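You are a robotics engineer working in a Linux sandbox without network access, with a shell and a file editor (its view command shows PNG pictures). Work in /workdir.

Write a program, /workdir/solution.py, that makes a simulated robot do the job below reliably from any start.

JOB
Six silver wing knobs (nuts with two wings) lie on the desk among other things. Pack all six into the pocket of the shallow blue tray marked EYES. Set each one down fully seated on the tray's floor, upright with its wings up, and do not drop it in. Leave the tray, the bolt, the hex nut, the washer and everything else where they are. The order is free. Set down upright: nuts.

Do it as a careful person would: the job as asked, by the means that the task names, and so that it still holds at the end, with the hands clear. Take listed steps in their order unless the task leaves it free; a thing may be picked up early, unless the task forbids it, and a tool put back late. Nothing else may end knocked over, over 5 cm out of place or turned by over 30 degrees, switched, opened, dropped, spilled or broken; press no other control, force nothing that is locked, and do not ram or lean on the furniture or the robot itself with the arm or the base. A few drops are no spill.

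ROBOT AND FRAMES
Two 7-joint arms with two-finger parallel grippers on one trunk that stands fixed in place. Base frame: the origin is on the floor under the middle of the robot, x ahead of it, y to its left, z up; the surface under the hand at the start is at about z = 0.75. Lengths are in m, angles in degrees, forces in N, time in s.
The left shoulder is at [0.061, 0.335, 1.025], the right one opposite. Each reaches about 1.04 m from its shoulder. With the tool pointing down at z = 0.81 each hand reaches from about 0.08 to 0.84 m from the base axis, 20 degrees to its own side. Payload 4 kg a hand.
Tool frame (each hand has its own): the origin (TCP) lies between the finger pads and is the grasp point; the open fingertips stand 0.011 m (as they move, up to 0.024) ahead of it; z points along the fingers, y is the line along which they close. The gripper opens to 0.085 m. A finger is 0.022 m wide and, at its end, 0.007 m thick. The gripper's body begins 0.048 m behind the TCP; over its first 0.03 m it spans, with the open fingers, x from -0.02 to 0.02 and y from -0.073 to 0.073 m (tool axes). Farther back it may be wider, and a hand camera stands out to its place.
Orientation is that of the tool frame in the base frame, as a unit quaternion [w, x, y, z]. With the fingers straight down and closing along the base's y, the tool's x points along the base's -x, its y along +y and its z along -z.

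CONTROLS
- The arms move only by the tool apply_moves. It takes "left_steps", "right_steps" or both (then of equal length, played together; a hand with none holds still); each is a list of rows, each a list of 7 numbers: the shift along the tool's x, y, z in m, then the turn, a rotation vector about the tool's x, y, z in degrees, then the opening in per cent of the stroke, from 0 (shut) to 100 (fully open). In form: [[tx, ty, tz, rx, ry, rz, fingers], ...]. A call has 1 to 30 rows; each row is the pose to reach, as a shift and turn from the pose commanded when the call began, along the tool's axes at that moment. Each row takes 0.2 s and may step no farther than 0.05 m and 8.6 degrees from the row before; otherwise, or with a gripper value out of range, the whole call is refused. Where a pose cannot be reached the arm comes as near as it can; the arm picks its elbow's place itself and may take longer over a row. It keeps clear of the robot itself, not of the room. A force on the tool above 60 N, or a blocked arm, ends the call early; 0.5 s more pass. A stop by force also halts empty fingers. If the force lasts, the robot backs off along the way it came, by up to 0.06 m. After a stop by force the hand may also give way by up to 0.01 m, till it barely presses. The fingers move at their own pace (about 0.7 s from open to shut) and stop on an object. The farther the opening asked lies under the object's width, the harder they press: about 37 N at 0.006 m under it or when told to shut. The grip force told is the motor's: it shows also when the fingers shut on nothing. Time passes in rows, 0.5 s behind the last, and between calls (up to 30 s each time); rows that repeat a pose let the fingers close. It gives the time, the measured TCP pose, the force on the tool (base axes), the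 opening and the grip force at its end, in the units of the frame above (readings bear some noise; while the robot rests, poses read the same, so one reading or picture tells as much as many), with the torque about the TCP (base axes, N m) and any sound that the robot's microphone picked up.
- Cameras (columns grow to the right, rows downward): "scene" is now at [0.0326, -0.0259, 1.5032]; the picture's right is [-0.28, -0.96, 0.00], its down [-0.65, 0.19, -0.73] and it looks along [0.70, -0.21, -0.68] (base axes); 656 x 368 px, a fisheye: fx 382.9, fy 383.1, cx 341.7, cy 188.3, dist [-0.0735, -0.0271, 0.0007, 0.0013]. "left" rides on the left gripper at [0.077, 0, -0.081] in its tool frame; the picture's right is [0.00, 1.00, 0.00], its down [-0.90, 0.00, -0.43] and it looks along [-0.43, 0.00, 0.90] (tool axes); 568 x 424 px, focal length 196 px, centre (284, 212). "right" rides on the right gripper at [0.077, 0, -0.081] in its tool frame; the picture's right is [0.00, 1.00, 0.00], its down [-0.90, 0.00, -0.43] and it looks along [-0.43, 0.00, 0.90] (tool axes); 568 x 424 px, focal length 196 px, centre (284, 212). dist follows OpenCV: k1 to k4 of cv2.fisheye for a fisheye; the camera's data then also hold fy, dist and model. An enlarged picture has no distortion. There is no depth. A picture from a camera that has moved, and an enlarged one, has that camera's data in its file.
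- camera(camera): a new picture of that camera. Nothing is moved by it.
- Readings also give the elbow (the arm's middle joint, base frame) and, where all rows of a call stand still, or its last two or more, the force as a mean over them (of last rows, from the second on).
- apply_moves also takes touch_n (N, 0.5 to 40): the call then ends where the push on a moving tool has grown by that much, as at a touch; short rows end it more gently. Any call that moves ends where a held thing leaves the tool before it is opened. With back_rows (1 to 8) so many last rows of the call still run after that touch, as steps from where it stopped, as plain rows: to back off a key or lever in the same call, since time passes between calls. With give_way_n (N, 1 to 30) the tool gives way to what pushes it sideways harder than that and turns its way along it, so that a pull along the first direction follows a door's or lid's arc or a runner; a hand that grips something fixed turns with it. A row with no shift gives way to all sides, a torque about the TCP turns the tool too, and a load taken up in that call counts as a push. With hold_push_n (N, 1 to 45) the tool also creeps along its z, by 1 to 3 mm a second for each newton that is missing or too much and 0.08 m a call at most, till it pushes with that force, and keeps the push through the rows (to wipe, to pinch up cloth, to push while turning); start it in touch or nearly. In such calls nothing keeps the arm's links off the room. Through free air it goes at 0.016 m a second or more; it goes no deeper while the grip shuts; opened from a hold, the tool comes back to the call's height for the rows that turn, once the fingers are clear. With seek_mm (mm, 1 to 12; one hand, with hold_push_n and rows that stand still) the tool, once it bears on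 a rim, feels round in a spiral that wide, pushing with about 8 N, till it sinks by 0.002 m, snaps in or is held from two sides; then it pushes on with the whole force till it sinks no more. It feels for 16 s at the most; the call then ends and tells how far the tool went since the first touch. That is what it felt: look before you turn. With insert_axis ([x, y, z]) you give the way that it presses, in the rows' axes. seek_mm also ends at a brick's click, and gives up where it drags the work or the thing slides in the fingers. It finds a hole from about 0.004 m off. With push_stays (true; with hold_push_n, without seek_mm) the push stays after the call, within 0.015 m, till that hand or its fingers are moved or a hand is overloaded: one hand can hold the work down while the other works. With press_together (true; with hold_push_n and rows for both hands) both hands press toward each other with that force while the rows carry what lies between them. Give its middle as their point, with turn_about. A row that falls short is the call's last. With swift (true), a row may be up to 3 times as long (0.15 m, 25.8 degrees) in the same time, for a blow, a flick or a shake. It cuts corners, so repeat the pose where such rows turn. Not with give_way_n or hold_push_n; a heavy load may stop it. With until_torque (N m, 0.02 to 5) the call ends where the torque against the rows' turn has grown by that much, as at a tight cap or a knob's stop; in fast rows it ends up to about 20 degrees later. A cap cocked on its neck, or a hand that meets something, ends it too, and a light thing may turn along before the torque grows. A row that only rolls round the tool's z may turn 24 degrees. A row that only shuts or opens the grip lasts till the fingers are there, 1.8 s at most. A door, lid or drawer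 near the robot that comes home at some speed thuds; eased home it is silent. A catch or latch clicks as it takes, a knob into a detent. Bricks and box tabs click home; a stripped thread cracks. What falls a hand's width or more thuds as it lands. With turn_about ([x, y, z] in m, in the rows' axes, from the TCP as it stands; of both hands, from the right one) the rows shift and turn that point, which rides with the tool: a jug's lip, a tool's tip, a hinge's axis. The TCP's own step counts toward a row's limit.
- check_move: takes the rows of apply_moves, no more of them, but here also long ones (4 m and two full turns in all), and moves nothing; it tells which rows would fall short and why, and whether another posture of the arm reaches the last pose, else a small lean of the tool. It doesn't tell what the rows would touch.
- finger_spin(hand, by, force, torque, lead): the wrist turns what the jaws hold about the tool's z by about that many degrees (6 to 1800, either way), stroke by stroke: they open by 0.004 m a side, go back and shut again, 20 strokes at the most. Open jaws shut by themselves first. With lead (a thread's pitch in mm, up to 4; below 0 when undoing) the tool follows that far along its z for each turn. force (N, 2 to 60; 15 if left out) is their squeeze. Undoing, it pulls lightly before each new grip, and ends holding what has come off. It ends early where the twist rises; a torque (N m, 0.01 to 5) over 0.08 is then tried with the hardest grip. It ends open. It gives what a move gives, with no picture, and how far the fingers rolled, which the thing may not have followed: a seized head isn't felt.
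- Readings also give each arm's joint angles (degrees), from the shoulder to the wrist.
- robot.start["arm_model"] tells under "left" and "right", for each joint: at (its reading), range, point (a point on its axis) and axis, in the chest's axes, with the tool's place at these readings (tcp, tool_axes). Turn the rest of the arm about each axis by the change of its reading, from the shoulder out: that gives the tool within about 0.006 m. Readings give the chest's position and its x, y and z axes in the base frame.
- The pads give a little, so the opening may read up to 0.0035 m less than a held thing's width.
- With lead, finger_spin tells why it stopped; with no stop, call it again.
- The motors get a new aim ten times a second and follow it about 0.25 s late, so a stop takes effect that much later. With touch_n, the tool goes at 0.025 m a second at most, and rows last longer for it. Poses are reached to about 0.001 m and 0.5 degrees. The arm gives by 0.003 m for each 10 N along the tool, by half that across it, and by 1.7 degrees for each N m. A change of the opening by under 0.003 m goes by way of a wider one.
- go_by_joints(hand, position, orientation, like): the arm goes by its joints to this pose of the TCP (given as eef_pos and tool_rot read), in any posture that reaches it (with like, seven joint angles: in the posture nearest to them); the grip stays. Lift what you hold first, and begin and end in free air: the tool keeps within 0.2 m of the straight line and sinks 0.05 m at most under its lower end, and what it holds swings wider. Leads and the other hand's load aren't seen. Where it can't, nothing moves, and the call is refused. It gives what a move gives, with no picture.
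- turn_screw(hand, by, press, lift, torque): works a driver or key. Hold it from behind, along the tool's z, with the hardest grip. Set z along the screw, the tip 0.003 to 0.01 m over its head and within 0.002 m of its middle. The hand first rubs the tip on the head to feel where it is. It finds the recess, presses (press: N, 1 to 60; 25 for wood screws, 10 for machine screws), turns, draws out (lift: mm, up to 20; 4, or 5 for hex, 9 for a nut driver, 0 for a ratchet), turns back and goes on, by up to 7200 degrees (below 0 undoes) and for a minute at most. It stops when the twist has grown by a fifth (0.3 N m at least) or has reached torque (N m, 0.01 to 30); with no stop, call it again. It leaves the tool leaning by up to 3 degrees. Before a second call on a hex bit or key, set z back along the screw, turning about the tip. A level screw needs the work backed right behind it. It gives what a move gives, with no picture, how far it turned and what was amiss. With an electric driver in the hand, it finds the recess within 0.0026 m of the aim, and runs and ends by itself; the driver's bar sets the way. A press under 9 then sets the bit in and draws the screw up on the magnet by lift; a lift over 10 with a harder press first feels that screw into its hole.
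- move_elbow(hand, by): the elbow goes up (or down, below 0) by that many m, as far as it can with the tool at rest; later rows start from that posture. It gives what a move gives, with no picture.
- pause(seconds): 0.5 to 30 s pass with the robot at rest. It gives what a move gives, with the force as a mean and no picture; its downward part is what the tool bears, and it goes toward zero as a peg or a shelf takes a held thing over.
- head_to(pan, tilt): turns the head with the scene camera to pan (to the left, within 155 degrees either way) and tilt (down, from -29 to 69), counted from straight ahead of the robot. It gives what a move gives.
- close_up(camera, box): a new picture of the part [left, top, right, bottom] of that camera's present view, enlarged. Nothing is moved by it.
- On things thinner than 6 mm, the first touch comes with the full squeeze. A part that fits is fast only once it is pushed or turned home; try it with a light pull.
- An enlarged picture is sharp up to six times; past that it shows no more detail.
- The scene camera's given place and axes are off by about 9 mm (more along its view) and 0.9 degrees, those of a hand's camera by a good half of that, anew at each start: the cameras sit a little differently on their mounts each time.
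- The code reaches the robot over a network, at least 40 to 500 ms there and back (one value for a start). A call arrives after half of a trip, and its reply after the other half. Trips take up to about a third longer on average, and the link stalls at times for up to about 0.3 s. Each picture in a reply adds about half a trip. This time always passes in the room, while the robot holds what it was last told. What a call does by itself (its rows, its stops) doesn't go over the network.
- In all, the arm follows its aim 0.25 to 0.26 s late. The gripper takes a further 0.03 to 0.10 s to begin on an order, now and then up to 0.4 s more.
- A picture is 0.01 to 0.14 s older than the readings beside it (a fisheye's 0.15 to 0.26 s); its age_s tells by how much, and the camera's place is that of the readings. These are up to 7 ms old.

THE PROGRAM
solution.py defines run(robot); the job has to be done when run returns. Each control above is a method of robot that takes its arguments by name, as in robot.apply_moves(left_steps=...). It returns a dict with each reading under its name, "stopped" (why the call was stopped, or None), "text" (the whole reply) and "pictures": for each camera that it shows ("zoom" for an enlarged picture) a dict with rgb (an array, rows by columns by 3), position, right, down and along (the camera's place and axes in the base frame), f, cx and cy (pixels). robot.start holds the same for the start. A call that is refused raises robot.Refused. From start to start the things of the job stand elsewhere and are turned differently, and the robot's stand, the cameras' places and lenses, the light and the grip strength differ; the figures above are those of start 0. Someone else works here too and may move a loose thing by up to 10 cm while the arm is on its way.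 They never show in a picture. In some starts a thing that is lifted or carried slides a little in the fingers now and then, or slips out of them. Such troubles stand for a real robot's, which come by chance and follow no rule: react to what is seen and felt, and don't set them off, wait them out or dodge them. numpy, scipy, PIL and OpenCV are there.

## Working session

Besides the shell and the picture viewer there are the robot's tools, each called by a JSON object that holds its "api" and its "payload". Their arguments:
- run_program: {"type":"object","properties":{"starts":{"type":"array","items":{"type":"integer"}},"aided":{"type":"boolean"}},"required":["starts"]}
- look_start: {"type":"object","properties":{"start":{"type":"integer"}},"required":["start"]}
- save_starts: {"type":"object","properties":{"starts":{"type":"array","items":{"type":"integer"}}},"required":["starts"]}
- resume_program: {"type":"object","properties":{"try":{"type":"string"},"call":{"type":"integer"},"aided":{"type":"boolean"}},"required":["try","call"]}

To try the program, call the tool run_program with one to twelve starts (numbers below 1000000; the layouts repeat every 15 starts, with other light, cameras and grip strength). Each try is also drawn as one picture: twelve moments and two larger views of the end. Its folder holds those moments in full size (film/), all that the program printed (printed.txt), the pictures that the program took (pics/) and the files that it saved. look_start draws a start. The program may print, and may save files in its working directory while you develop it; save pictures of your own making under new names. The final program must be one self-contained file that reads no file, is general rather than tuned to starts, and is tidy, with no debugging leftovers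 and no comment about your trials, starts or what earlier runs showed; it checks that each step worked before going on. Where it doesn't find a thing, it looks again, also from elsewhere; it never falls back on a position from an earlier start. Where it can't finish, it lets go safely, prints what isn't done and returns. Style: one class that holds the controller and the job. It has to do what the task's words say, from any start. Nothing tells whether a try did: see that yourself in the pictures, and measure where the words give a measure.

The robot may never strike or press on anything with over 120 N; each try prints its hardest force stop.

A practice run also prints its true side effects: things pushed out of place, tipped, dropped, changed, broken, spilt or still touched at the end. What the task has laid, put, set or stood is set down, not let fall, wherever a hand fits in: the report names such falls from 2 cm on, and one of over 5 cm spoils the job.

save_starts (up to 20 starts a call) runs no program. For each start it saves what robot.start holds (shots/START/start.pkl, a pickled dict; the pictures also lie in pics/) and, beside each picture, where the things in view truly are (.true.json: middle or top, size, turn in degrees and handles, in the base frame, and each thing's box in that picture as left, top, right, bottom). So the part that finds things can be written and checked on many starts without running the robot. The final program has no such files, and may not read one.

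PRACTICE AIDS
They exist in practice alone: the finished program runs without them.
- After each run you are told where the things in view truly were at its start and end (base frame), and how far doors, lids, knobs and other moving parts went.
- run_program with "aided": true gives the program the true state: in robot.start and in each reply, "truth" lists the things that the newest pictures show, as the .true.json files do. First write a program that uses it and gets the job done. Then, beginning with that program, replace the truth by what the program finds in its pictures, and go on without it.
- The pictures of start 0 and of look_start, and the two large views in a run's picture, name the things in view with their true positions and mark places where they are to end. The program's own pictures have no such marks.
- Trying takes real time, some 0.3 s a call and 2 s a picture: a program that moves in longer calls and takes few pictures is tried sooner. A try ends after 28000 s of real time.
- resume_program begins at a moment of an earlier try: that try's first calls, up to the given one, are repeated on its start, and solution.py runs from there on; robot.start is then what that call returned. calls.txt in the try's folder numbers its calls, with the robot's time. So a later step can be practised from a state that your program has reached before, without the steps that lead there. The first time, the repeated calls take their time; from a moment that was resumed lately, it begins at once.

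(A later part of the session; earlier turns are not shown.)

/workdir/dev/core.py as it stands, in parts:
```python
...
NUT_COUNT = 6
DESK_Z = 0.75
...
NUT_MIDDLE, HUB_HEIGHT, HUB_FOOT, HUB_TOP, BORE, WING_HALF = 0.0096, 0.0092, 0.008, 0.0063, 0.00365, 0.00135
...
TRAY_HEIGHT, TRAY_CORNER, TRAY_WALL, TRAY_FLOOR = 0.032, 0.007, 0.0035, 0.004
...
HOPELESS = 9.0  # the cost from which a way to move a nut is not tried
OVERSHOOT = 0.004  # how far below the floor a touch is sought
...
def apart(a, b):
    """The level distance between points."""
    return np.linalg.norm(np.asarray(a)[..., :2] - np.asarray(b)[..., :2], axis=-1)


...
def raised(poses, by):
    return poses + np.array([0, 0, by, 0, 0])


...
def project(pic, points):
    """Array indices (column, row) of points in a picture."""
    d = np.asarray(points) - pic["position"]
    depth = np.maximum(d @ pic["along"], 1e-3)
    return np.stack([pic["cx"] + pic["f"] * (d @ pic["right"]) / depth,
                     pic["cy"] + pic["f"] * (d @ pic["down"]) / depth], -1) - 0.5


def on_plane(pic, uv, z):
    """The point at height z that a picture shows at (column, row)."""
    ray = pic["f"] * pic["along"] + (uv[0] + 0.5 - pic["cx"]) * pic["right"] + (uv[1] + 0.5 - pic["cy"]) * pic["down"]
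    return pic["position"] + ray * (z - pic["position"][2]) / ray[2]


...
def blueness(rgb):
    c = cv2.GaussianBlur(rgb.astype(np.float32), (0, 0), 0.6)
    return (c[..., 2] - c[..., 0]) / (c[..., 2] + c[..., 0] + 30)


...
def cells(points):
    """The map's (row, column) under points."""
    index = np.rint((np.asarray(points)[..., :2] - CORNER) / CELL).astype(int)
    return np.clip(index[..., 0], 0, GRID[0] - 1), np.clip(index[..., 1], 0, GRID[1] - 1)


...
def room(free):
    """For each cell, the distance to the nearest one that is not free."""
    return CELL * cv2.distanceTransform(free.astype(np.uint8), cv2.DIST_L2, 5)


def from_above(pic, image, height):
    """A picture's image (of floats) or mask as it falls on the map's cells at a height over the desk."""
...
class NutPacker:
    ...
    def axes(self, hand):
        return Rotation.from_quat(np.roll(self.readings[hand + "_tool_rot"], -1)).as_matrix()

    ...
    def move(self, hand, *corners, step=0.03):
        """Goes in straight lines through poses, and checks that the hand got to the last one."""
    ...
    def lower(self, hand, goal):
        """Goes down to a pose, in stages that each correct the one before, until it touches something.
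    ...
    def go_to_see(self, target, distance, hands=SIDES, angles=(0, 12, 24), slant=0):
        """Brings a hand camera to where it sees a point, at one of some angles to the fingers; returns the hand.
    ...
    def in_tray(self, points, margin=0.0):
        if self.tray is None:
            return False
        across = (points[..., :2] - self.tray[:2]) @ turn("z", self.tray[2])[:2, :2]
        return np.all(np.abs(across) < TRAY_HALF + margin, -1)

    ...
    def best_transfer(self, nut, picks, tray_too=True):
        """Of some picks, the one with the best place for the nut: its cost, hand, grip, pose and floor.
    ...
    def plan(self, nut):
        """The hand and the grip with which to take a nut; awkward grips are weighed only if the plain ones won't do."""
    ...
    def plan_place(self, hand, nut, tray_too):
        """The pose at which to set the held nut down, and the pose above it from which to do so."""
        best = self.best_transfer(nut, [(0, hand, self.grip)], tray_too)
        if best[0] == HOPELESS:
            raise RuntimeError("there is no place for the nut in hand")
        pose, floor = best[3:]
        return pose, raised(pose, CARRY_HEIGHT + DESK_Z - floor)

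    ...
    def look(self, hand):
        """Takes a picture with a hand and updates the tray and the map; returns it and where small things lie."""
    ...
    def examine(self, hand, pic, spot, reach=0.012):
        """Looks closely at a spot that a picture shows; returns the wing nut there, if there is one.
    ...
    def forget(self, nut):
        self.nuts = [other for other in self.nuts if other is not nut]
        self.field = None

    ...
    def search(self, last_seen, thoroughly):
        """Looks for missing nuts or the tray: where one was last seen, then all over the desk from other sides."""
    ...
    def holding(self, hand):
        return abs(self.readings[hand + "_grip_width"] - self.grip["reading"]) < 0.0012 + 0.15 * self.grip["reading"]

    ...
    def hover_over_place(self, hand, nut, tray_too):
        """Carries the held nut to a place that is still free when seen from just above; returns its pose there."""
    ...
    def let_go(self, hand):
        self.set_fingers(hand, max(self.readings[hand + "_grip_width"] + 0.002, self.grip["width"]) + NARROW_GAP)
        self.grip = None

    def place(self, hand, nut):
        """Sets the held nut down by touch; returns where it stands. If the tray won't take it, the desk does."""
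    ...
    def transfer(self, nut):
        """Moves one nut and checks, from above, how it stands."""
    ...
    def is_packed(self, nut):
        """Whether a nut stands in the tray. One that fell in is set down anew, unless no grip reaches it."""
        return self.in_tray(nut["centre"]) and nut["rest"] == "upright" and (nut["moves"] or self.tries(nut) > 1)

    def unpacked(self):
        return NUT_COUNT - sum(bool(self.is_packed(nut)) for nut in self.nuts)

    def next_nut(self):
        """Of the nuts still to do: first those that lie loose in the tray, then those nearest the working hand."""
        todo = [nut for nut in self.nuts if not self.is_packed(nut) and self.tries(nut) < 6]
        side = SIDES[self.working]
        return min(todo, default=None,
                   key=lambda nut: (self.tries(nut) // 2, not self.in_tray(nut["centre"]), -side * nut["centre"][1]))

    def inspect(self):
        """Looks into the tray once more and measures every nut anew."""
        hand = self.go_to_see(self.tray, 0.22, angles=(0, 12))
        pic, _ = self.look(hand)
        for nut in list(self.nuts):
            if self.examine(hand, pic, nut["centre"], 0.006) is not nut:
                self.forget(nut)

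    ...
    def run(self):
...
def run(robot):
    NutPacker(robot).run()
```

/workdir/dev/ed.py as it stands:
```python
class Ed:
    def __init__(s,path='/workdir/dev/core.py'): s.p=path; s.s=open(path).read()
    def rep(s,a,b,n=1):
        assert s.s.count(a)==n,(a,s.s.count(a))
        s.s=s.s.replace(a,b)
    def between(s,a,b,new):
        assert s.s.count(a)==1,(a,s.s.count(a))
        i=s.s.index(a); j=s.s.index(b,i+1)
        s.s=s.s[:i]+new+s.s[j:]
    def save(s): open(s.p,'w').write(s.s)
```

View /workdir/dev/m.png

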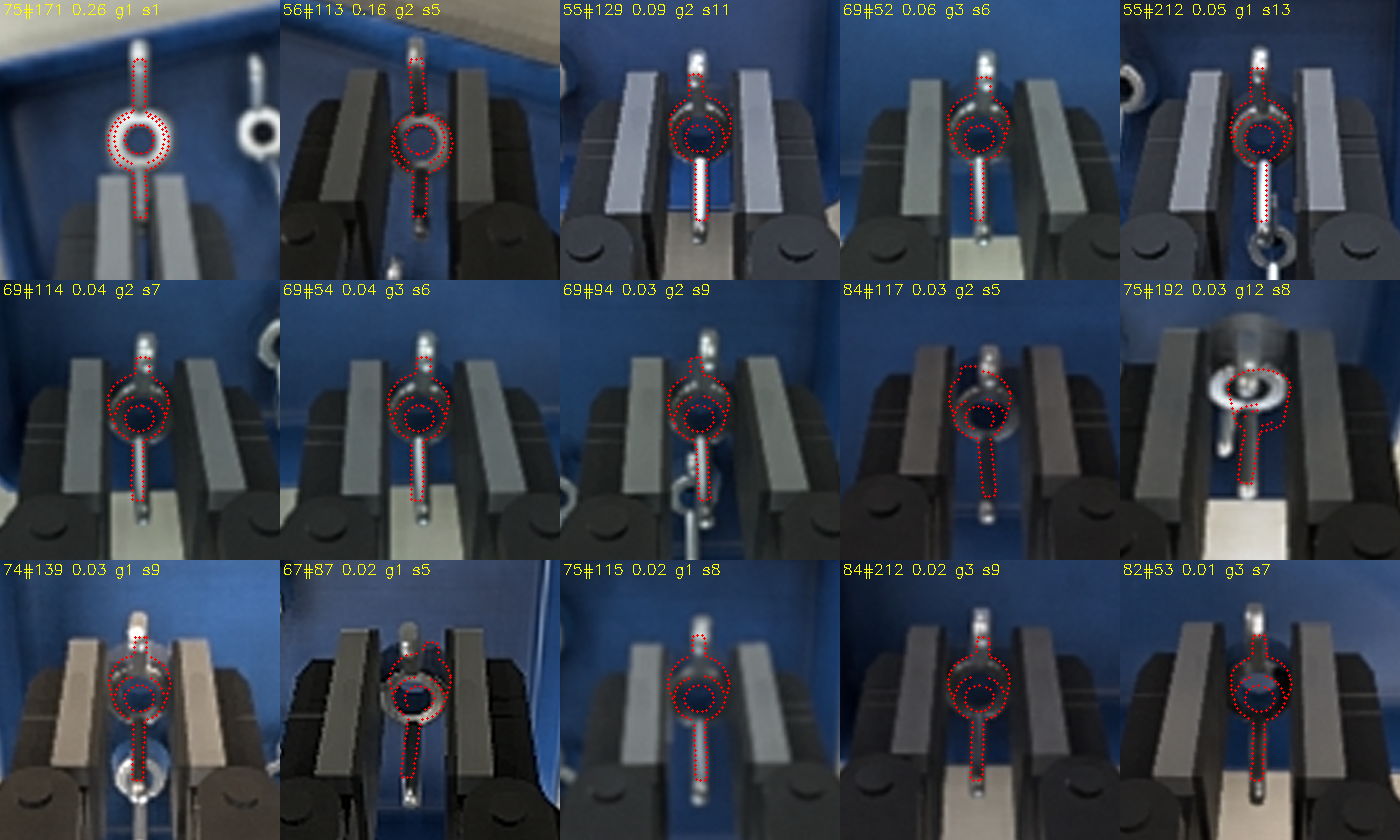

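```bash
cd /workdir/dev; cp core.py core_v2.py; grep -n "def best_transfer" -A48 core.py | cut -c1-150; python - <<'EOF'
from ed import Ed
e=Ed()
e.rep('''OVERSHOOT = 0.004  # how far below the floor a touch is sought
''','''OVERSHOOT = 0.004  # how far below or above its expected height the floor may be felt
''')
e.rep('''    def best_transfer(self, nut, picks, tray_too=True):
''','''    def best_transfer(self, nut, picks):
''')
e.rep('''        A slot of the tray comes first, then a handier spot on the desk, and last any other room in the tray.
''','''        A slot of the tray comes first, then a handier spot on the desk, and last any other room in the tray.
        A nut that lies, or a packed one that is in the way, can only go to the desk.
''')
e.rep('''        if tray_too and nut["rest"] == "upright":''','''        if nut["rest"] == "upright" and not self.is_packed(nut):''')
e.rep('''        best = (HOPELESS,)
''','''        best = (HOPELESS, None, None, None, None)
''')
e.rep('if len(best) > 1 else ["NONE"]','if best[1] else ["NONE"]')
e.between('''    def plan(self, nut):''','''        self.target = nut''','''    def plan(self, nut):
        """The cost, hand and grip for moving a nut; awkward grips are weighed only if the plain ones won't do."""
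''')
e.rep('''        for awkward, enough in ((0.3, 1.0), (np.inf, HOPELESS)):''','''        for awkward in (0.3, np.inf):''')
e.rep('''            if best[0] < enough:
                return best[1:3]
        raise RuntimeError("no grip and place suit a nut")
''','''            if best[0] < 1:
                break
        return best[:3]

    def plan_pick(self, nut):
        cost, hand, grip = self.plan(nut)
        if cost == HOPELESS:
            raise RuntimeError("no grip and place suit a nut")
        return hand, grip
''')
e.rep('def plan_place(self, hand, nut, tray_too):','def plan_place(self, hand, nut):')
e.rep('[(0, hand, self.grip)], tray_too)','[(0, hand, self.grip)])')
e.rep('hand, grip = self.plan(nut)\n        for _ in range(3)','hand, grip = self.plan_pick(nut)\n        for _ in range(3)')
e.rep('            hand, grip = self.plan(nut)\n            change','            hand, grip = self.plan_pick(nut)\n            change')
e.rep('''    def scan(self, hand, near):''','''    def look_past_load(self, hand):
        """Looks down past the held nut for nuts that have left their places in the tray or come near its own."""
        before = len(self.nuts_in_tray())
        pic, spots = self.look(hand)
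        empty = room(from_above(pic, blueness(pic["rgb"]) > 0.15, TRAY_FLOOR + HUB_HEIGHT)) > 0.005
        for nut in self.nuts_in_tray():
            over_the_rim = on_plane(pic, project(pic, nut["centre"]), DESK_Z + TRAY_HEIGHT)
            if empty[cells(nut["centre"])] and self.in_tray(over_the_rim, -0.008):
                self.forget(nut)
        load = self.load_centre(hand)
        hidden = on_plane(pic, project(pic, load), DESK_Z + NUT_MIDDLE)
        for spot in spots[(apart(spots, load) < 0.07) & (apart(spots, hidden) > 0.02)]:
            if all(apart(spot, nut["centre"]) > 0.008 for nut in self.nuts):
                self.examine(hand, pic, spot, 0.01)
        if len(self.nuts_in_tray()) < before:
            raise RuntimeError("a nut has left its place in the tray")

    def scan(self, hand, near):''')
e.rep('''    def tries(self, nut):''','''    def nuts_in_tray(self):
        return [nut for nut in self.nuts if self.in_tray(nut["centre"])]

    def tries(self, nut):''')
e.rep('''    def pick(self, nut):''','''    def load_centre(self, hand):
        return self.pose(hand)[:3] + self.axes(hand) @ self.grip["centre"]

    def pick(self, nut):''')
e.rep('def hover_over_place(self, hand, nut, tray_too):','def hover_over_place(self, hand, nut):')
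e.rep('self.plan_place(hand, nut, tray_too)','self.plan_place(hand, nut)',2)
e.rep('''            self.grip["pose"] = pose
            self.look(hand)
''','''            self.grip["pose"] = pose
            self.look_past_load(hand)
''')
e.between('''    def place(self, hand, nut):''','''    def transfer(self, nut):''','''    def place(self, hand, nut):
        """Sets the held nut down by touch, and lets go only if that comes at the floor; returns where it stands."""
        pose = self.hover_over_place(hand, nut)
        above = self.pose(hand)
        short, touched = self.lower(hand, raised(pose, -OVERSHOOT))
        DBG("  set down", round(short - OVERSHOOT, 4), touched)
        if not touched or short > 2 * OVERSHOOT or not self.holding(hand):
            self.move(hand, above, step=0.012)
            raise RuntimeError("the nut did not come down on the floor")
        spot = self.load_centre(hand)
        self.let_go(hand)
        self.move(hand, raised(self.pose(hand), 0.06), step=0.012)
        return spot

''')
e.rep('''    def recover(self):''','''    def make_room(self, nut):
        """Sets the neighbours of a loose nut in the tray out on the desk, nearest first, until it is easy to take."""
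        for other in sorted(self.nuts_in_tray(), key=lambda other: apart(other["centre"], nut["centre"]))[1:]:
            if self.plan(nut)[0] < CRAMPED:
                return
            if self.plan(other)[0] < HOPELESS:
                self.transfer(other)

    def recover(self):''')
e.rep('''HOPELESS = 9.0  # the cost from which a way to move a nut is not tried
''','''CRAMPED, HOPELESS = 5.5, 9.0  # the costs from which a way to move a nut is a last resort, and is not tried
''')
e.rep('''key=lambda nut: (self.tries(nut) // 2, not self.in_tray(nut["centre"]), -side * nut["centre"][1]))''','''key=lambda nut: (not self.in_tray(nut["centre"]), self.tries(nut) // 2, -side * nut["centre"][1]))''')
e.between('''    def inspect(self):''','''    def run(self):''','''    def inspect(self):
        """Looks into the tray, measures every nut in it anew, and finds those that have come to lie elsewhere."""
        hand = self.go_to_see(self.tray, 0.22, angles=(0, 12))
        pic, _ = self.look(hand)
        for nut in self.nuts_in_tray():
            if self.examine(hand, pic, nut["centre"], 0.006) is not nut:
                self.forget(nut)
        if len(self.nuts) < NUT_COUNT:
            self.scan(hand, self.tray)

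    def pack(self):
        last_seen, in_doubt = None, False
        for _ in range(40):
            if in_doubt or not self.unpacked():
                self.inspect()
            self.search(last_seen, thoroughly=self.tray is None or self.next_nut() is None)
            nut = self.next_nut()
            if nut is None or self.tray is None:
                return
            last_seen, in_doubt = self.tray, False
            try:
                if self.in_tray(nut["centre"]):
                    self.make_room(nut)
                self.transfer(nut)
            except (RuntimeError, self.robot.Refused) as trouble:
                DBG("TROUBLE", trouble)
                print("Looking again, as", trouble)
                self.troubles.append(nut["centre"].copy())
                in_doubt = self.in_tray(self.pose(self.working), 0.05)
                last_seen = self.recover() or nut["centre"]
                self.forget(nut)
            self.target = None

''')
e.save()
EOF
grep -n "def recover" -A16 core.py
```

```text
754:    def best_transfer(self, nut, picks, tray_too=True):
755-        """Of some picks, the one with the best place for the nut: its cost, hand, grip, pose and floor.
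756-
757-        A slot of the tray comes first, then a handier spot on the desk, and last any other room in the tray.
758-        """
759-        destinations = [(1.2 + nut["moves"], self.desk_spots(nut["centre"]), DESK_Z)]
760-        if tray_too and nut["rest"] == "upright":
761-            destinations += [(toll, self.tray_spots(toll > 0), DESK_Z + TRAY_FLOOR) for toll in (0, 2.1)]
762-        best = (HOPELESS,)
763-        for toll, spots, floor in sorted(destinations, key=lambda d: d[0]):
764-            for cost, hand, grip in sorted(picks, key=lambda pick: pick[0])[:24]:
765-                if len(spots) and toll + cost + 0.3 < best[0]:
766-                    more, pose = self.best_place(hand, grip, spots, floor)
767-                    if toll + cost + more < best[0]:
768-                        best = (toll + cost + more, hand, grip, pose, floor)
769-                        DBG_best = "toll %.1f pick %.2f place %.2f" % (toll, cost, more)
770-        DBG("  plan", np.round(nut["centre"], 4), round(nut["yaw"]), nut["rest"], *((best[1], best[2]["hold"], np.round(best[2]["pose"], 3), "skew
771-        return best
772-
773-    def plan(self, nut):
774-        """The hand and the grip with which to take a nut; awkward grips are weighed only if the plain ones won't do."""
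775-        DBG_STATE(self, nut)
776-        self.target = nut
777-        for awkward, enough in ((0.3, 1.0), (np.inf, HOPELESS)):
778-            picks = [self.best_pick(hand, grip, 0.3 * self.tries(nut))
779-                     for grip in grips(nut) if grip["cost"] < awkward for hand in SIDES]
780-            best = self.best_transfer(nut, picks)
781-            if best[0] < enough:
782-                return best[1:3]
783-        raise RuntimeError("no grip and place suit a nut")
784-
785-    def plan_place(self, hand, nut, tray_too):
786-        """The pose at which to set the held nut down, and the pose above it from which to do so."""
787-        best = self.best_transfer(nut, [(0, hand, self.grip)], tray_too)
788-        if best[0] == HOPELESS:
789-            raise RuntimeError("there is no place for the nut in hand")
790-        pose, floor = best[3:]
791-        return pose, raised(pose, CARRY_HEIGHT + DESK_Z - floor)
792-
793-    # ----------------------------------------------------------------------------------------------- looking
794-
795-    def carve(self, pic, bare):
796-        """Lowers the height map to the rays along which a picture shows the bare desk.
797-
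798-        The desk's mirror image in a glossy wall looks like shaded desk, so that counts only if two views agree.
799-        """
800-        bare = cv2.erode(bare, np.ones((3, 3), np.uint8))
801-        light = gradients(pic["rgb"], 0.8)[0].mean(2)
802-        self.top = np.minimum(self.top, ceiling(pic, bare & (light > np.percentile(light, 90) - 0.3)))
1072:    def recover(self):
1073-        """After a failed step: puts back what is held, if anything is, and lifts the hand clear."""
1074-        hand = self.working
1075-        if self.grip:
1076-            if self.readings[hand + "_grip_width"] > 0.002 and self.pose(hand)[2] > self.grip["source"][2] + 0.01:
1077-                try:
1078-                    self.travel(hand, raised(self.grip["source"], CARRY_HEIGHT))
1079-                except RuntimeError as trouble:
1080-                    print("Setting the nut down here, as", trouble)
1081-                self.lower(hand, raised(self.pose(hand), self.grip["source"][2] - self.pose(hand)[2] - OVERSHOOT))
1082-            self.let_go(hand)
1083-        pose = self.pose(hand)
1084-        self.play(hand, np.linspace(pose, raised(pose, max(DESK_Z + 0.09 - pose[2], 0)), 7))
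1085-
1086-    def is_packed(self, nut):
1087-        """Whether a nut stands in the tray. One that fell in is set down anew, unless no grip reaches it."""
1088-        return self.in_tray(nut["centre"]) and nut["rest"] == "upright" and (nut["moves"] or self.tries(nut) > 1)
```

```bash
cd /workdir/dev && wc -l core.py && cat build.py && sed -n 1,330p core.py
```

```text
1151 core.py
import sys,re
src=open('/workdir/dev/core.py').read()
if len(sys.argv)>1 and sys.argv[1]=='final':
    out=''.join(l for l in src.splitlines(True) if not l.lstrip().startswith('DBG'))
else:
    out=src+open('/workdir/dev/tail.py').read()
    if len(sys.argv)>1: out+=open(sys.argv[1]).read()
compile(out,'solution.py','exec')
open('/workdir/solution.py','w').write(out)
"""Packs the six wing nuts into the blue tray, each set down upright on its floor.

A hand's pose is (x, y, z, yaw, tilt): the fingers point down, lean by `tilt` about the line along which they
close, and are turned by `yaw` about the vertical. Yaw is not wrapped, as the wrist cannot turn round and round.
Things are found by fitting their edges to the hand cameras' pictures. Whatever is not seen to be bare desk is
an obstacle in a height map, against which all grips and routes are planned.
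"""
import cv2
import numpy as np
from scipy import ndimage, optimize
from scipy.spatial.transform import Rotation

NUT_COUNT = 6
DESK_Z = 0.75

# The wing nut, with its wings along x and its origin half way up.
NUT_MIDDLE, HUB_HEIGHT, HUB_FOOT, HUB_TOP, BORE, WING_HALF = 0.0096, 0.0092, 0.008, 0.0063, 0.00365, 0.00135
WING_OUTLINE = 1e-3 * np.array([(7.6, 2.7), (15.7, 9.7), (18.0, 13.0), (19.1, 15.7), (18.5, 18.0), (16.2, 19.1),
                                (14.0, 18.6), (12.5, 17.0), (5.4, 9.0)])
WING_SPAN, WING_TIP = 0.0382, 0.0157  # across the wings' tips, and their height
RESTS = {"upright": (0, NUT_MIDDLE), "on its hub": (90, 0.0062), "on its tips": (114, 0.0052)}  # roll, origin's height
LEAST_MATCH = {"upright": 0.44, "on its hub": 0.53, "on its tips": 0.53}  # of edges, for a thing to pass as a wing nut

# The tray, with its long side along x, and the six places in it, where the wings lie along y.
TRAY_HALF = np.array([0.0695, 0.0495])
TRAY_HEIGHT, TRAY_CORNER, TRAY_WALL, TRAY_FLOOR = 0.032, 0.007, 0.0035, 0.004
SLOTS = [(x, y) for x in (0.0, -0.037, 0.037) for y in (-0.022, 0.022)]

# The robot.
SIDES = {"left": 1, "right": -1}
SHOULDER = np.array([0.061, 0.335, 1.025])
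UPPER_ARM, FOREARM, WRIST, SWIVEL, STROKE = 0.4208, 0.3143, 0.3096, np.radians(22), 0.085
POSTURE = [-15, 28, -45, 88, 20, 75, 145]
PARKED = {"left": np.array([0.38, 0.5, 0.96, 90, 0]), "right": np.array([0.38, -0.5, 0.96, 270, 0])}
EYE = np.array([0.0772, -0.0002, -0.0814])
EYE_AXES = np.array([[0, 1, 0], [-0.9026, 0, -0.4305], [-0.4305, 0, 0.9026]]).T
DESK_BOX, FINGER_BOX = [93, 0, 562, 368], [204, 215, 384, 349]  # parts of the head's and a hand's picture
PAD_EDGES = 1e-3 * np.array([[(-11.6, 0, -6.4), (-11.6, 0, -37.4)], [(10.4, 1.6, -5.4), (10.4, 1.6, -37.4)],
                             [(10.4, 6.8, -5.4), (10.4, 6.8, -37.4)], [(9.2, 0.3, -2.3), (9.2, 6.5, -2.3)],
                             [(10.4, 2, -38.2), (10.4, 6.5, -38.2)]])

# The holds on a nut: the point between the pads, its width there, what the grip then reads, and a cost.
HOLDS = {"hub": ((0, 0, 0), 2 * HUB_FOOT, 0.013, 0.0),
         "tips": ((0, 0, WING_TIP - NUT_MIDDLE), WING_SPAN, 0.0372, 0.3),
         "fore wing": ((0.018, 0, WING_TIP - NUT_MIDDLE), 2 * WING_HALF, 0.0027, 0.6),
         "hind wing": ((-0.018, 0, WING_TIP - NUT_MIDDLE), 2 * WING_HALF, 0.0027, 0.6),
         "ends": ((0, 0, 0), 2 * NUT_MIDDLE, 0.014, 0.6)}
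TILTS = (0, 10, -10, 17, -17, 24, -24, 31, -31, 38, -38, 45)
SKEWS = (0, 17, -17)
WIDE_GAP, NARROW_GAP = 0.012, 0.005  # how much wider than the nut the fingers open
CARRY_HEIGHT = 0.042  # of the nut's underside over the desk
CRAMPED, HOPELESS = 5.5, 9.0  # the costs from which a way to move a nut is a last resort, and is not tried
OVERSHOOT = 0.004  # how far below or above its expected height the floor may be felt

# The height map.
CELL, CORNER, GRID = 0.002, np.array([0.15, -0.7]), (480, 620)
LEVELS = 1e-3 * np.r_[0:60:4, 60:140:10, 140:451:50]


def turn(axis, degrees):
    c, s = np.cos(np.radians(degrees)), np.sin(np.radians(degrees))
    i, j = {"x": (1, 2), "y": (2, 0), "z": (0, 1)}[axis]
    m = np.eye(3)
    m[i, i], m[i, j], m[j, i], m[j, j] = c, -s, s, c
    return m


def unit(v):
    return v / np.linalg.norm(v, axis=-1, keepdims=True)


def apart(a, b):
    """The level distance between points."""
    return np.linalg.norm(np.asarray(a)[..., :2] - np.asarray(b)[..., :2], axis=-1)


def ring(radius, z, n=24):
    a = np.linspace(0, 2 * np.pi, n, endpoint=False)
    return np.stack([radius * np.cos(a), radius * np.sin(a), np.full(n, z)], 1)


def climb(score, start, steps, fineness):
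    """The best point of a score near a start."""
    start, steps = np.array(start, float), np.array(steps, float)
    options = dict(initial_simplex=np.vstack([np.zeros(len(start)), np.eye(len(start))]), xatol=fineness, fatol=1,
                   maxfev=50 * len(start))
    best = optimize.minimize(lambda v: -score(start + v * steps), 0 * start, method="Nelder-Mead", options=options)
    return start + best.x * steps


# ---------------------------------------------------------------------------------------------------- shapes

HUB = np.vstack([ring(HUB_FOOT, -NUT_MIDDLE), ring(HUB_TOP, HUB_HEIGHT - NUT_MIDDLE)])
WINGS = [np.array([(side * u, t, z - NUT_MIDDLE) for u, z in WING_OUTLINE for t in (-WING_HALF, WING_HALF)])
         for side in (1, -1)]
FACES = {1: [ring(r, HUB_HEIGHT - NUT_MIDDLE) for r in (BORE, HUB_TOP)],
         -1: [ring(r, -NUT_MIDDLE) for r in (BORE, HUB_FOOT)]}
NUT_POINTS = np.vstack([HUB[::2], *WINGS])


def nut_axes(nut):
    return turn("z", nut["yaw"]) @ turn("x", RESTS[nut["rest"]][0])


def tray_rim(tray):
    """The outline of a tray that stands at (x, y, yaw)."""
    corners = (TRAY_HALF - TRAY_CORNER) * [(1, 1), (-1, 1), (-1, -1), (1, -1)]
    a = np.radians(90 * np.arange(4)[:, None] + np.linspace(0, 90, 4))
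    points = corners[:, None] + TRAY_CORNER * np.stack([np.cos(a), np.sin(a)], -1)
    return points.reshape(-1, 2) @ turn("z", tray[2])[:2, :2].T + tray[:2]


def distance_to_nut(nut, points):
    x, y, z = ((points - nut["centre"]) @ nut_axes(nut)).T
    hub = np.hypot(np.maximum(np.hypot(x, y) - HUB_FOOT, 0), np.maximum(z + NUT_MIDDLE - HUB_HEIGHT, 0))
    wings = np.maximum(np.abs([x, y, z]) - [[WING_SPAN / 2], [WING_HALF], [NUT_MIDDLE]], 0)
    return np.minimum(hub, np.linalg.norm(wings, axis=0))


def distance_to_walls(tray, points):
    x, y = (np.abs((points[:, :2] - tray[:2]) @ turn("z", tray[2])[:2, :2]) - TRAY_HALF + TRAY_CORNER).T
    outside = np.hypot(np.maximum(x, 0), np.maximum(y, 0)) + np.minimum(np.maximum(x, y), 0) - TRAY_CORNER
    level = np.maximum(np.abs(outside + TRAY_WALL / 2) - TRAY_WALL / 2, 0)
    return np.hypot(level, np.maximum(points[:, 2] - DESK_Z - TRAY_HEIGHT, 0))


def tool_axes(poses):
    yaw, tilt = np.radians(poses[..., 3]), np.radians(poses[..., 4])
    cy, sy, ct, st = np.cos(yaw), np.sin(yaw), np.cos(tilt), np.sin(tilt)
    rows = [(-cy * ct, -sy, -cy * st), (-sy * ct, cy, -sy * st), (st, 0 * st, -ct)]
    return np.stack([np.stack(row, -1) for row in rows], -2)


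def raised(poses, by):
    return poses + np.array([0, 0, by, 0, 0])


def tip_reach(width):
    """How far the fingertips stand ahead of the TCP at an opening."""
    return np.sqrt(0.0575 ** 2 - (width / 2 - 0.0055) ** 2) - 0.033


def box_edges(low, high, step):
    ticks = [np.linspace(a, b, 1 + int(np.ceil((b - a) / step))) for a, b in zip(low, high)]
    points = np.stack(np.meshgrid(*ticks), -1).reshape(-1, 3)
    return points[(np.isclose(points, low) | np.isclose(points, high)).sum(1) >= 2]


def hand_shape(width, load=None, step=0.0035):
    """Balls (x, y, z, radius) in the tool frame that cover the hand at an opening, and the points of its load."""
    tip, half = tip_reach(width), width / 2
    finger = [((-0.011, half, tip - 0.006), (0.011, half + 0.007, tip), step, 0.0),
              ((-0.011, half, tip - 0.038), (0.011, half + 0.013, tip - 0.006), step, 0.0),
              ((-0.02, 0, tip - 0.046), (0.02, half + 0.024, tip - 0.04), 2 * step, 0.0),
              ((-0.02, 0, tip - 0.065), (0.02, half + 0.033, tip - 0.05), 3 * step, 0.002),
              ((-0.02, 0, -0.08), (0.02, max(0.066, half + 0.033), -0.052), 4 * step, 0.003)]
    body = [((-0.057, -0.019, -0.12), (0, 0.019, -0.08), 4 * step, 0.004),
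            ((0.04, -0.022, -0.116), (0.096, 0.022, -0.082), 4 * step, 0.004),
            ((0, -0.045, -0.16), (0.074, 0.045, -0.128), 6 * step, 0.004)]
    fingers, bodies = ([np.insert(box_edges(*box), 3, radius, 1) for *box, radius in part] for part in (finger, body))
    column = [(0, 0, z, 0.05 if z > -0.25 else 0.07) for z in np.arange(-0.085, -0.34, -0.02)]
    carried = [] if load is None else [np.insert(load, 3, 0.0, 1)]
    return np.vstack(fingers + [f * (1, -1, 1, 1) for f in fingers] + bodies + [column] + carried)


def grips(nut):
    """The ways to hold a nut. `skew` is the hand's yaw less the nut's, `swing` a change of tilt that stands it up."""
    upright = nut["rest"] == "upright"
    if upright:
        skews = {"hub": SKEWS, "tips": np.add(SKEWS, 90), "fore wing": (0,), "hind wing": (0,)}
        ways = [(hold, skew, tilt, 0) for hold in skews for skew in skews[hold] for tilt in TILTS]
    else:
        skews = {"tips": (90, -90), "ends": (0, 180)}
        ways = [(hold, skew, tilt, 0) for hold in skews for skew in skews[hold] for tilt in TILTS[:7]]
        ways += [("tips", -90, 52, -90), ("tips", 90, -40, 90)]
    for hold, skew, tilt, swing in ways:
        point, width, reading, cost = HOLDS[hold]
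        cost += 0.3 * (tilt / 30) ** 2 + 0.15 * (skew % 90 != 0) + 0.05 * (tilt < 0) + 2 * (not upright and not swing)
        poses = np.array([(0, 0, 0, nut["yaw"] + skew + k, tilt) for k in range(-720, 721, 180 if upright else 360)])
        axes = tool_axes(poses)
        held = axes[0].T @ nut_axes(nut)
        if upright and hold != "hub":
            centre = (0, 0, tip_reach(width) - 0.008) - held @ point
        else:
            low_corner = np.array([-0.011 * np.sign(tilt), 0, tip_reach(width)])
            centre = low_corner * (min(abs(tilt) / 44, 1), 1, 1) - held @ point
            height = nut["centre"][2] - nut["floor"] - 0.001 * upright
            centre += axes[0, 2] * (height - (centre - low_corner) @ axes[0, 2])
        poses[:, :3] = nut["centre"] - axes @ centre
        for gap, more in ((WIDE_GAP, 0.0), (NARROW_GAP, 0.4)):
            yield dict(poses=poses, skew=skew, tilt=tilt, swing=swing, width=width, opening=width + gap, hold=hold,
                       reading=reading, cost=cost + more, centre=centre, load=NUT_POINTS @ held.T + centre)


def arm_shape(side, poses):
    """Wrist and elbow at these poses, and how far, in degrees or mm, the arm is beyond what it does with ease."""
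    axes = tool_axes(poses)
    wrist = poses[..., :3] - WRIST * axes[..., 2]
    shoulder = SHOULDER * (1, side, 1)
    span = np.linalg.norm(wrist - shoulder, axis=-1, keepdims=True)
    way = (wrist - shoulder) / span
    out = unit(np.cross((0, 0, 1), way))
    along = (UPPER_ARM ** 2 - FOREARM ** 2 + span ** 2) / (2 * span)
    across = np.sqrt(np.maximum(UPPER_ARM ** 2 - along ** 2, 0))
    elbow = shoulder + along * way + across * (np.cos(SWIVEL) * np.cross(way, out) + side * np.sin(SWIVEL) * out)
    forearm = np.einsum("...i,...ij->...j", unit(wrist - elbow), axes)
    bend = np.degrees(np.arccos(forearm[..., 2]))
    roughly = poses[..., 3] - np.degrees(np.arctan2(way[..., 1], way[..., 0]))
    roll = roughly + (np.degrees(np.arctan2(-forearm[..., 1], -forearm[..., 0])) - roughly + 180) % 360 - 180
    steep = np.degrees(np.arcsin(way[..., 2]) + np.arctan2(across, along)[..., 0])
    beyond = [1000 * (span[..., 0] - 0.721), 1000 * (0.27 - span[..., 0]), 3 * (steep - 79), bend - 108, 22 - bend,
              np.abs(roll - 180) - 150, 1000 * (0.3 - poses[..., 0]), 1000 * (-0.25 - side * poses[..., 1])]
    return wrist, elbow, np.max(beyond, 0)


# -------------------------------------------------------------------------------------------------- pictures

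def project(pic, points):
    """Array indices (column, row) of points in a picture."""
    d = np.asarray(points) - pic["position"]
    depth = np.maximum(d @ pic["along"], 1e-3)
    return np.stack([pic["cx"] + pic["f"] * (d @ pic["right"]) / depth,
                     pic["cy"] + pic["f"] * (d @ pic["down"]) / depth], -1) - 0.5


def on_plane(pic, uv, z):
    """The point at height z that a picture shows at (column, row)."""
    ray = pic["f"] * pic["along"] + (uv[0] + 0.5 - pic["cx"]) * pic["right"] + (uv[1] + 0.5 - pic["cy"]) * pic["down"]
    return pic["position"] + ray * (z - pic["position"][2]) / ray[2]


def shifted(pic, offset):
    """A picture with its camera moved by (right, down, along) and rolled about its view."""
    axes = np.column_stack([pic["right"], pic["down"], pic["along"]])
    right, down, along = (axes @ turn("z", offset[3])).T
    return dict(pic, position=pic["position"] + axes @ offset[:3], right=right, down=down, along=along)


def sample(image, uv):
    uv = np.asarray(uv, np.float32)
    return cv2.remap(image, uv[..., 0], uv[..., 1], cv2.INTER_LINEAR)


def patch(pic, point, half, pixel):
    """The picture as its camera would take it when aimed at the point, at a set scale."""
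    along = unit(point - pic["position"])
    right = unit(pic["right"] - along * (along @ pic["right"]))
    down = np.cross(along, right)
    n = 2 * int(half / pixel)
    t = (np.arange(n) + 0.5 - n / 2) * pixel
    uv = project(pic, point + t[None, :, None] * right + t[:, None, None] * down).astype(np.float32)
    shrink = np.linalg.norm(uv[n // 2, n // 2] - uv[n // 2, n // 2 - 1])
    rgb = cv2.GaussianBlur(pic["rgb"], (0, 0), 0.45 * shrink) if 1.2 < shrink < 10 else pic["rgb"]
    rgb = cv2.remap(rgb, uv[..., 0], uv[..., 1], cv2.INTER_CUBIC, borderMode=cv2.BORDER_REPLICATE)
    return dict(rgb=rgb, position=pic["position"], right=right, down=down, along=along, cx=n / 2, cy=n / 2,
                f=np.linalg.norm(point - pic["position"]) / pixel)


def gradients(rgb, blur):
    logs = np.log(cv2.GaussianBlur(rgb.astype(np.float32), (0, 0), blur) + 12)
    return logs, cv2.Sobel(logs, cv2.CV_32F, 1, 0, scale=1 / 8), cv2.Sobel(logs, cv2.CV_32F, 0, 1, scale=1 / 8)


def edge_field(rgb, blur, soft, crisp=0.0):
    """Edge strength, which saturates at a slope of `soft`, times (cos, sin) of twice the edge normal's angle.

    `crisp` is the share of broad slopes, such as those of shadows, that is taken off.
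    """
    gx, gy = (slope - crisp * cv2.GaussianBlur(slope, (0, 0), 2 * blur) for slope in gradients(rgb, blur)[1:])
    power = (gx * gx + gy * gy).mean(2) + soft ** 2
    return np.dstack([(gx * gx - gy * gy).mean(2), (2 * gx * gy).mean(2)]) / power[..., None]


def doubled(normals):
    x, y = normals.T
    return np.stack([x * x - y * y, 2 * x * y], 1)


def blueness(rgb):
    c = cv2.GaussianBlur(rgb.astype(np.float32), (0, 0), 0.6)
    return (c[..., 2] - c[..., 0]) / (c[..., 2] + c[..., 0] + 30)


def bare_desk(pic):
    """The pixels that show the bare desk: the bright stretch without edges that covers most before the robot."""
    logs, gx, gy = gradients(pic["rgb"], 0.8)
    light = logs.mean(2)
    smooth = (np.hypot(gx, gy).max(2) < 0.022) & (light > np.percentile(light, 90) - 0.95)
    smooth = cv2.erode((smooth & (blueness(pic["rgb"]) < 0.1)).astype(np.uint8), np.ones((3, 3), np.uint8))
    labels = cv2.connectedComponents(smooth, connectivity=4)[1]
    before = np.mgrid[0.3:0.9:0.01, -0.4:0.3:0.01, DESK_Z:DESK_Z + 0.5].reshape(3, -1).T
    uv = project(pic, before)
    uv = uv[np.all((uv >= 0) & (uv < labels.shape[::-1]), 1)].astype(int)
    largest = 1 + np.bincount(labels[uv[:, 1], uv[:, 0]], minlength=2)[1:].argmax()
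    return cv2.dilate((labels == largest).astype(np.uint8), np.ones((5, 5), np.uint8))


def outline(uv, spacing):
    """Evenly spaced points round the convex hull of picture points, their outward normals, and the hull."""
    hull = cv2.convexHull(uv.astype(np.float32))[:, 0].astype(float)
    side = np.roll(hull, -1, 0) - hull
    length = np.hypot(*side.T) + 1e-9
    ends = np.cumsum(length)
    at = np.linspace(0, ends[-1], 1 + int(ends[-1] / spacing), endpoint=False)
    k = np.searchsorted(ends, at)
    way = side / length[:, None]
    normal = np.stack([way[:, 1], -way[:, 0]], 1)
    return hull[k] + way[k] * (at - ends[k] + length[k])[:, None], normal[k], (hull, normal)


def depth_in(points, hull):
    """How far each point lies inside a hull from outline(); negative outside."""
    corner, normal = hull
    return ((corner * normal).sum(1) - points @ normal.T).min(1)


def nut_edges(pic, centre, axes):
    """The edges that a wing nut shows in a picture, as points and doubled normals."""
    shapes = [HUB, *WINGS, *FACES[1 if (pic["position"] - centre) @ axes[:, 2] > 0 else -1]]
    uv = np.split(project(pic, np.vstack(shapes) @ axes.T + centre), np.cumsum([len(s) for s in shapes])[:-1])
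    hub, left, right, bore, face = (outline(u, 2.5) for u in uv)
    points, normals = [], []
    for line in (hub, left, right, bore, face):
        covers = [hub] if line is left or line is right else [left, right]
        seen = np.all([depth_in(line[0], cover[2]) < -1 for cover in covers], 0)
        if line is face:
            seen &= depth_in(line[0], hub[2]) > 2
        points.append(line[0][seen])
        normals.append(line[1][seen])
    return np.vstack(points), doubled(np.vstack(normals))
```

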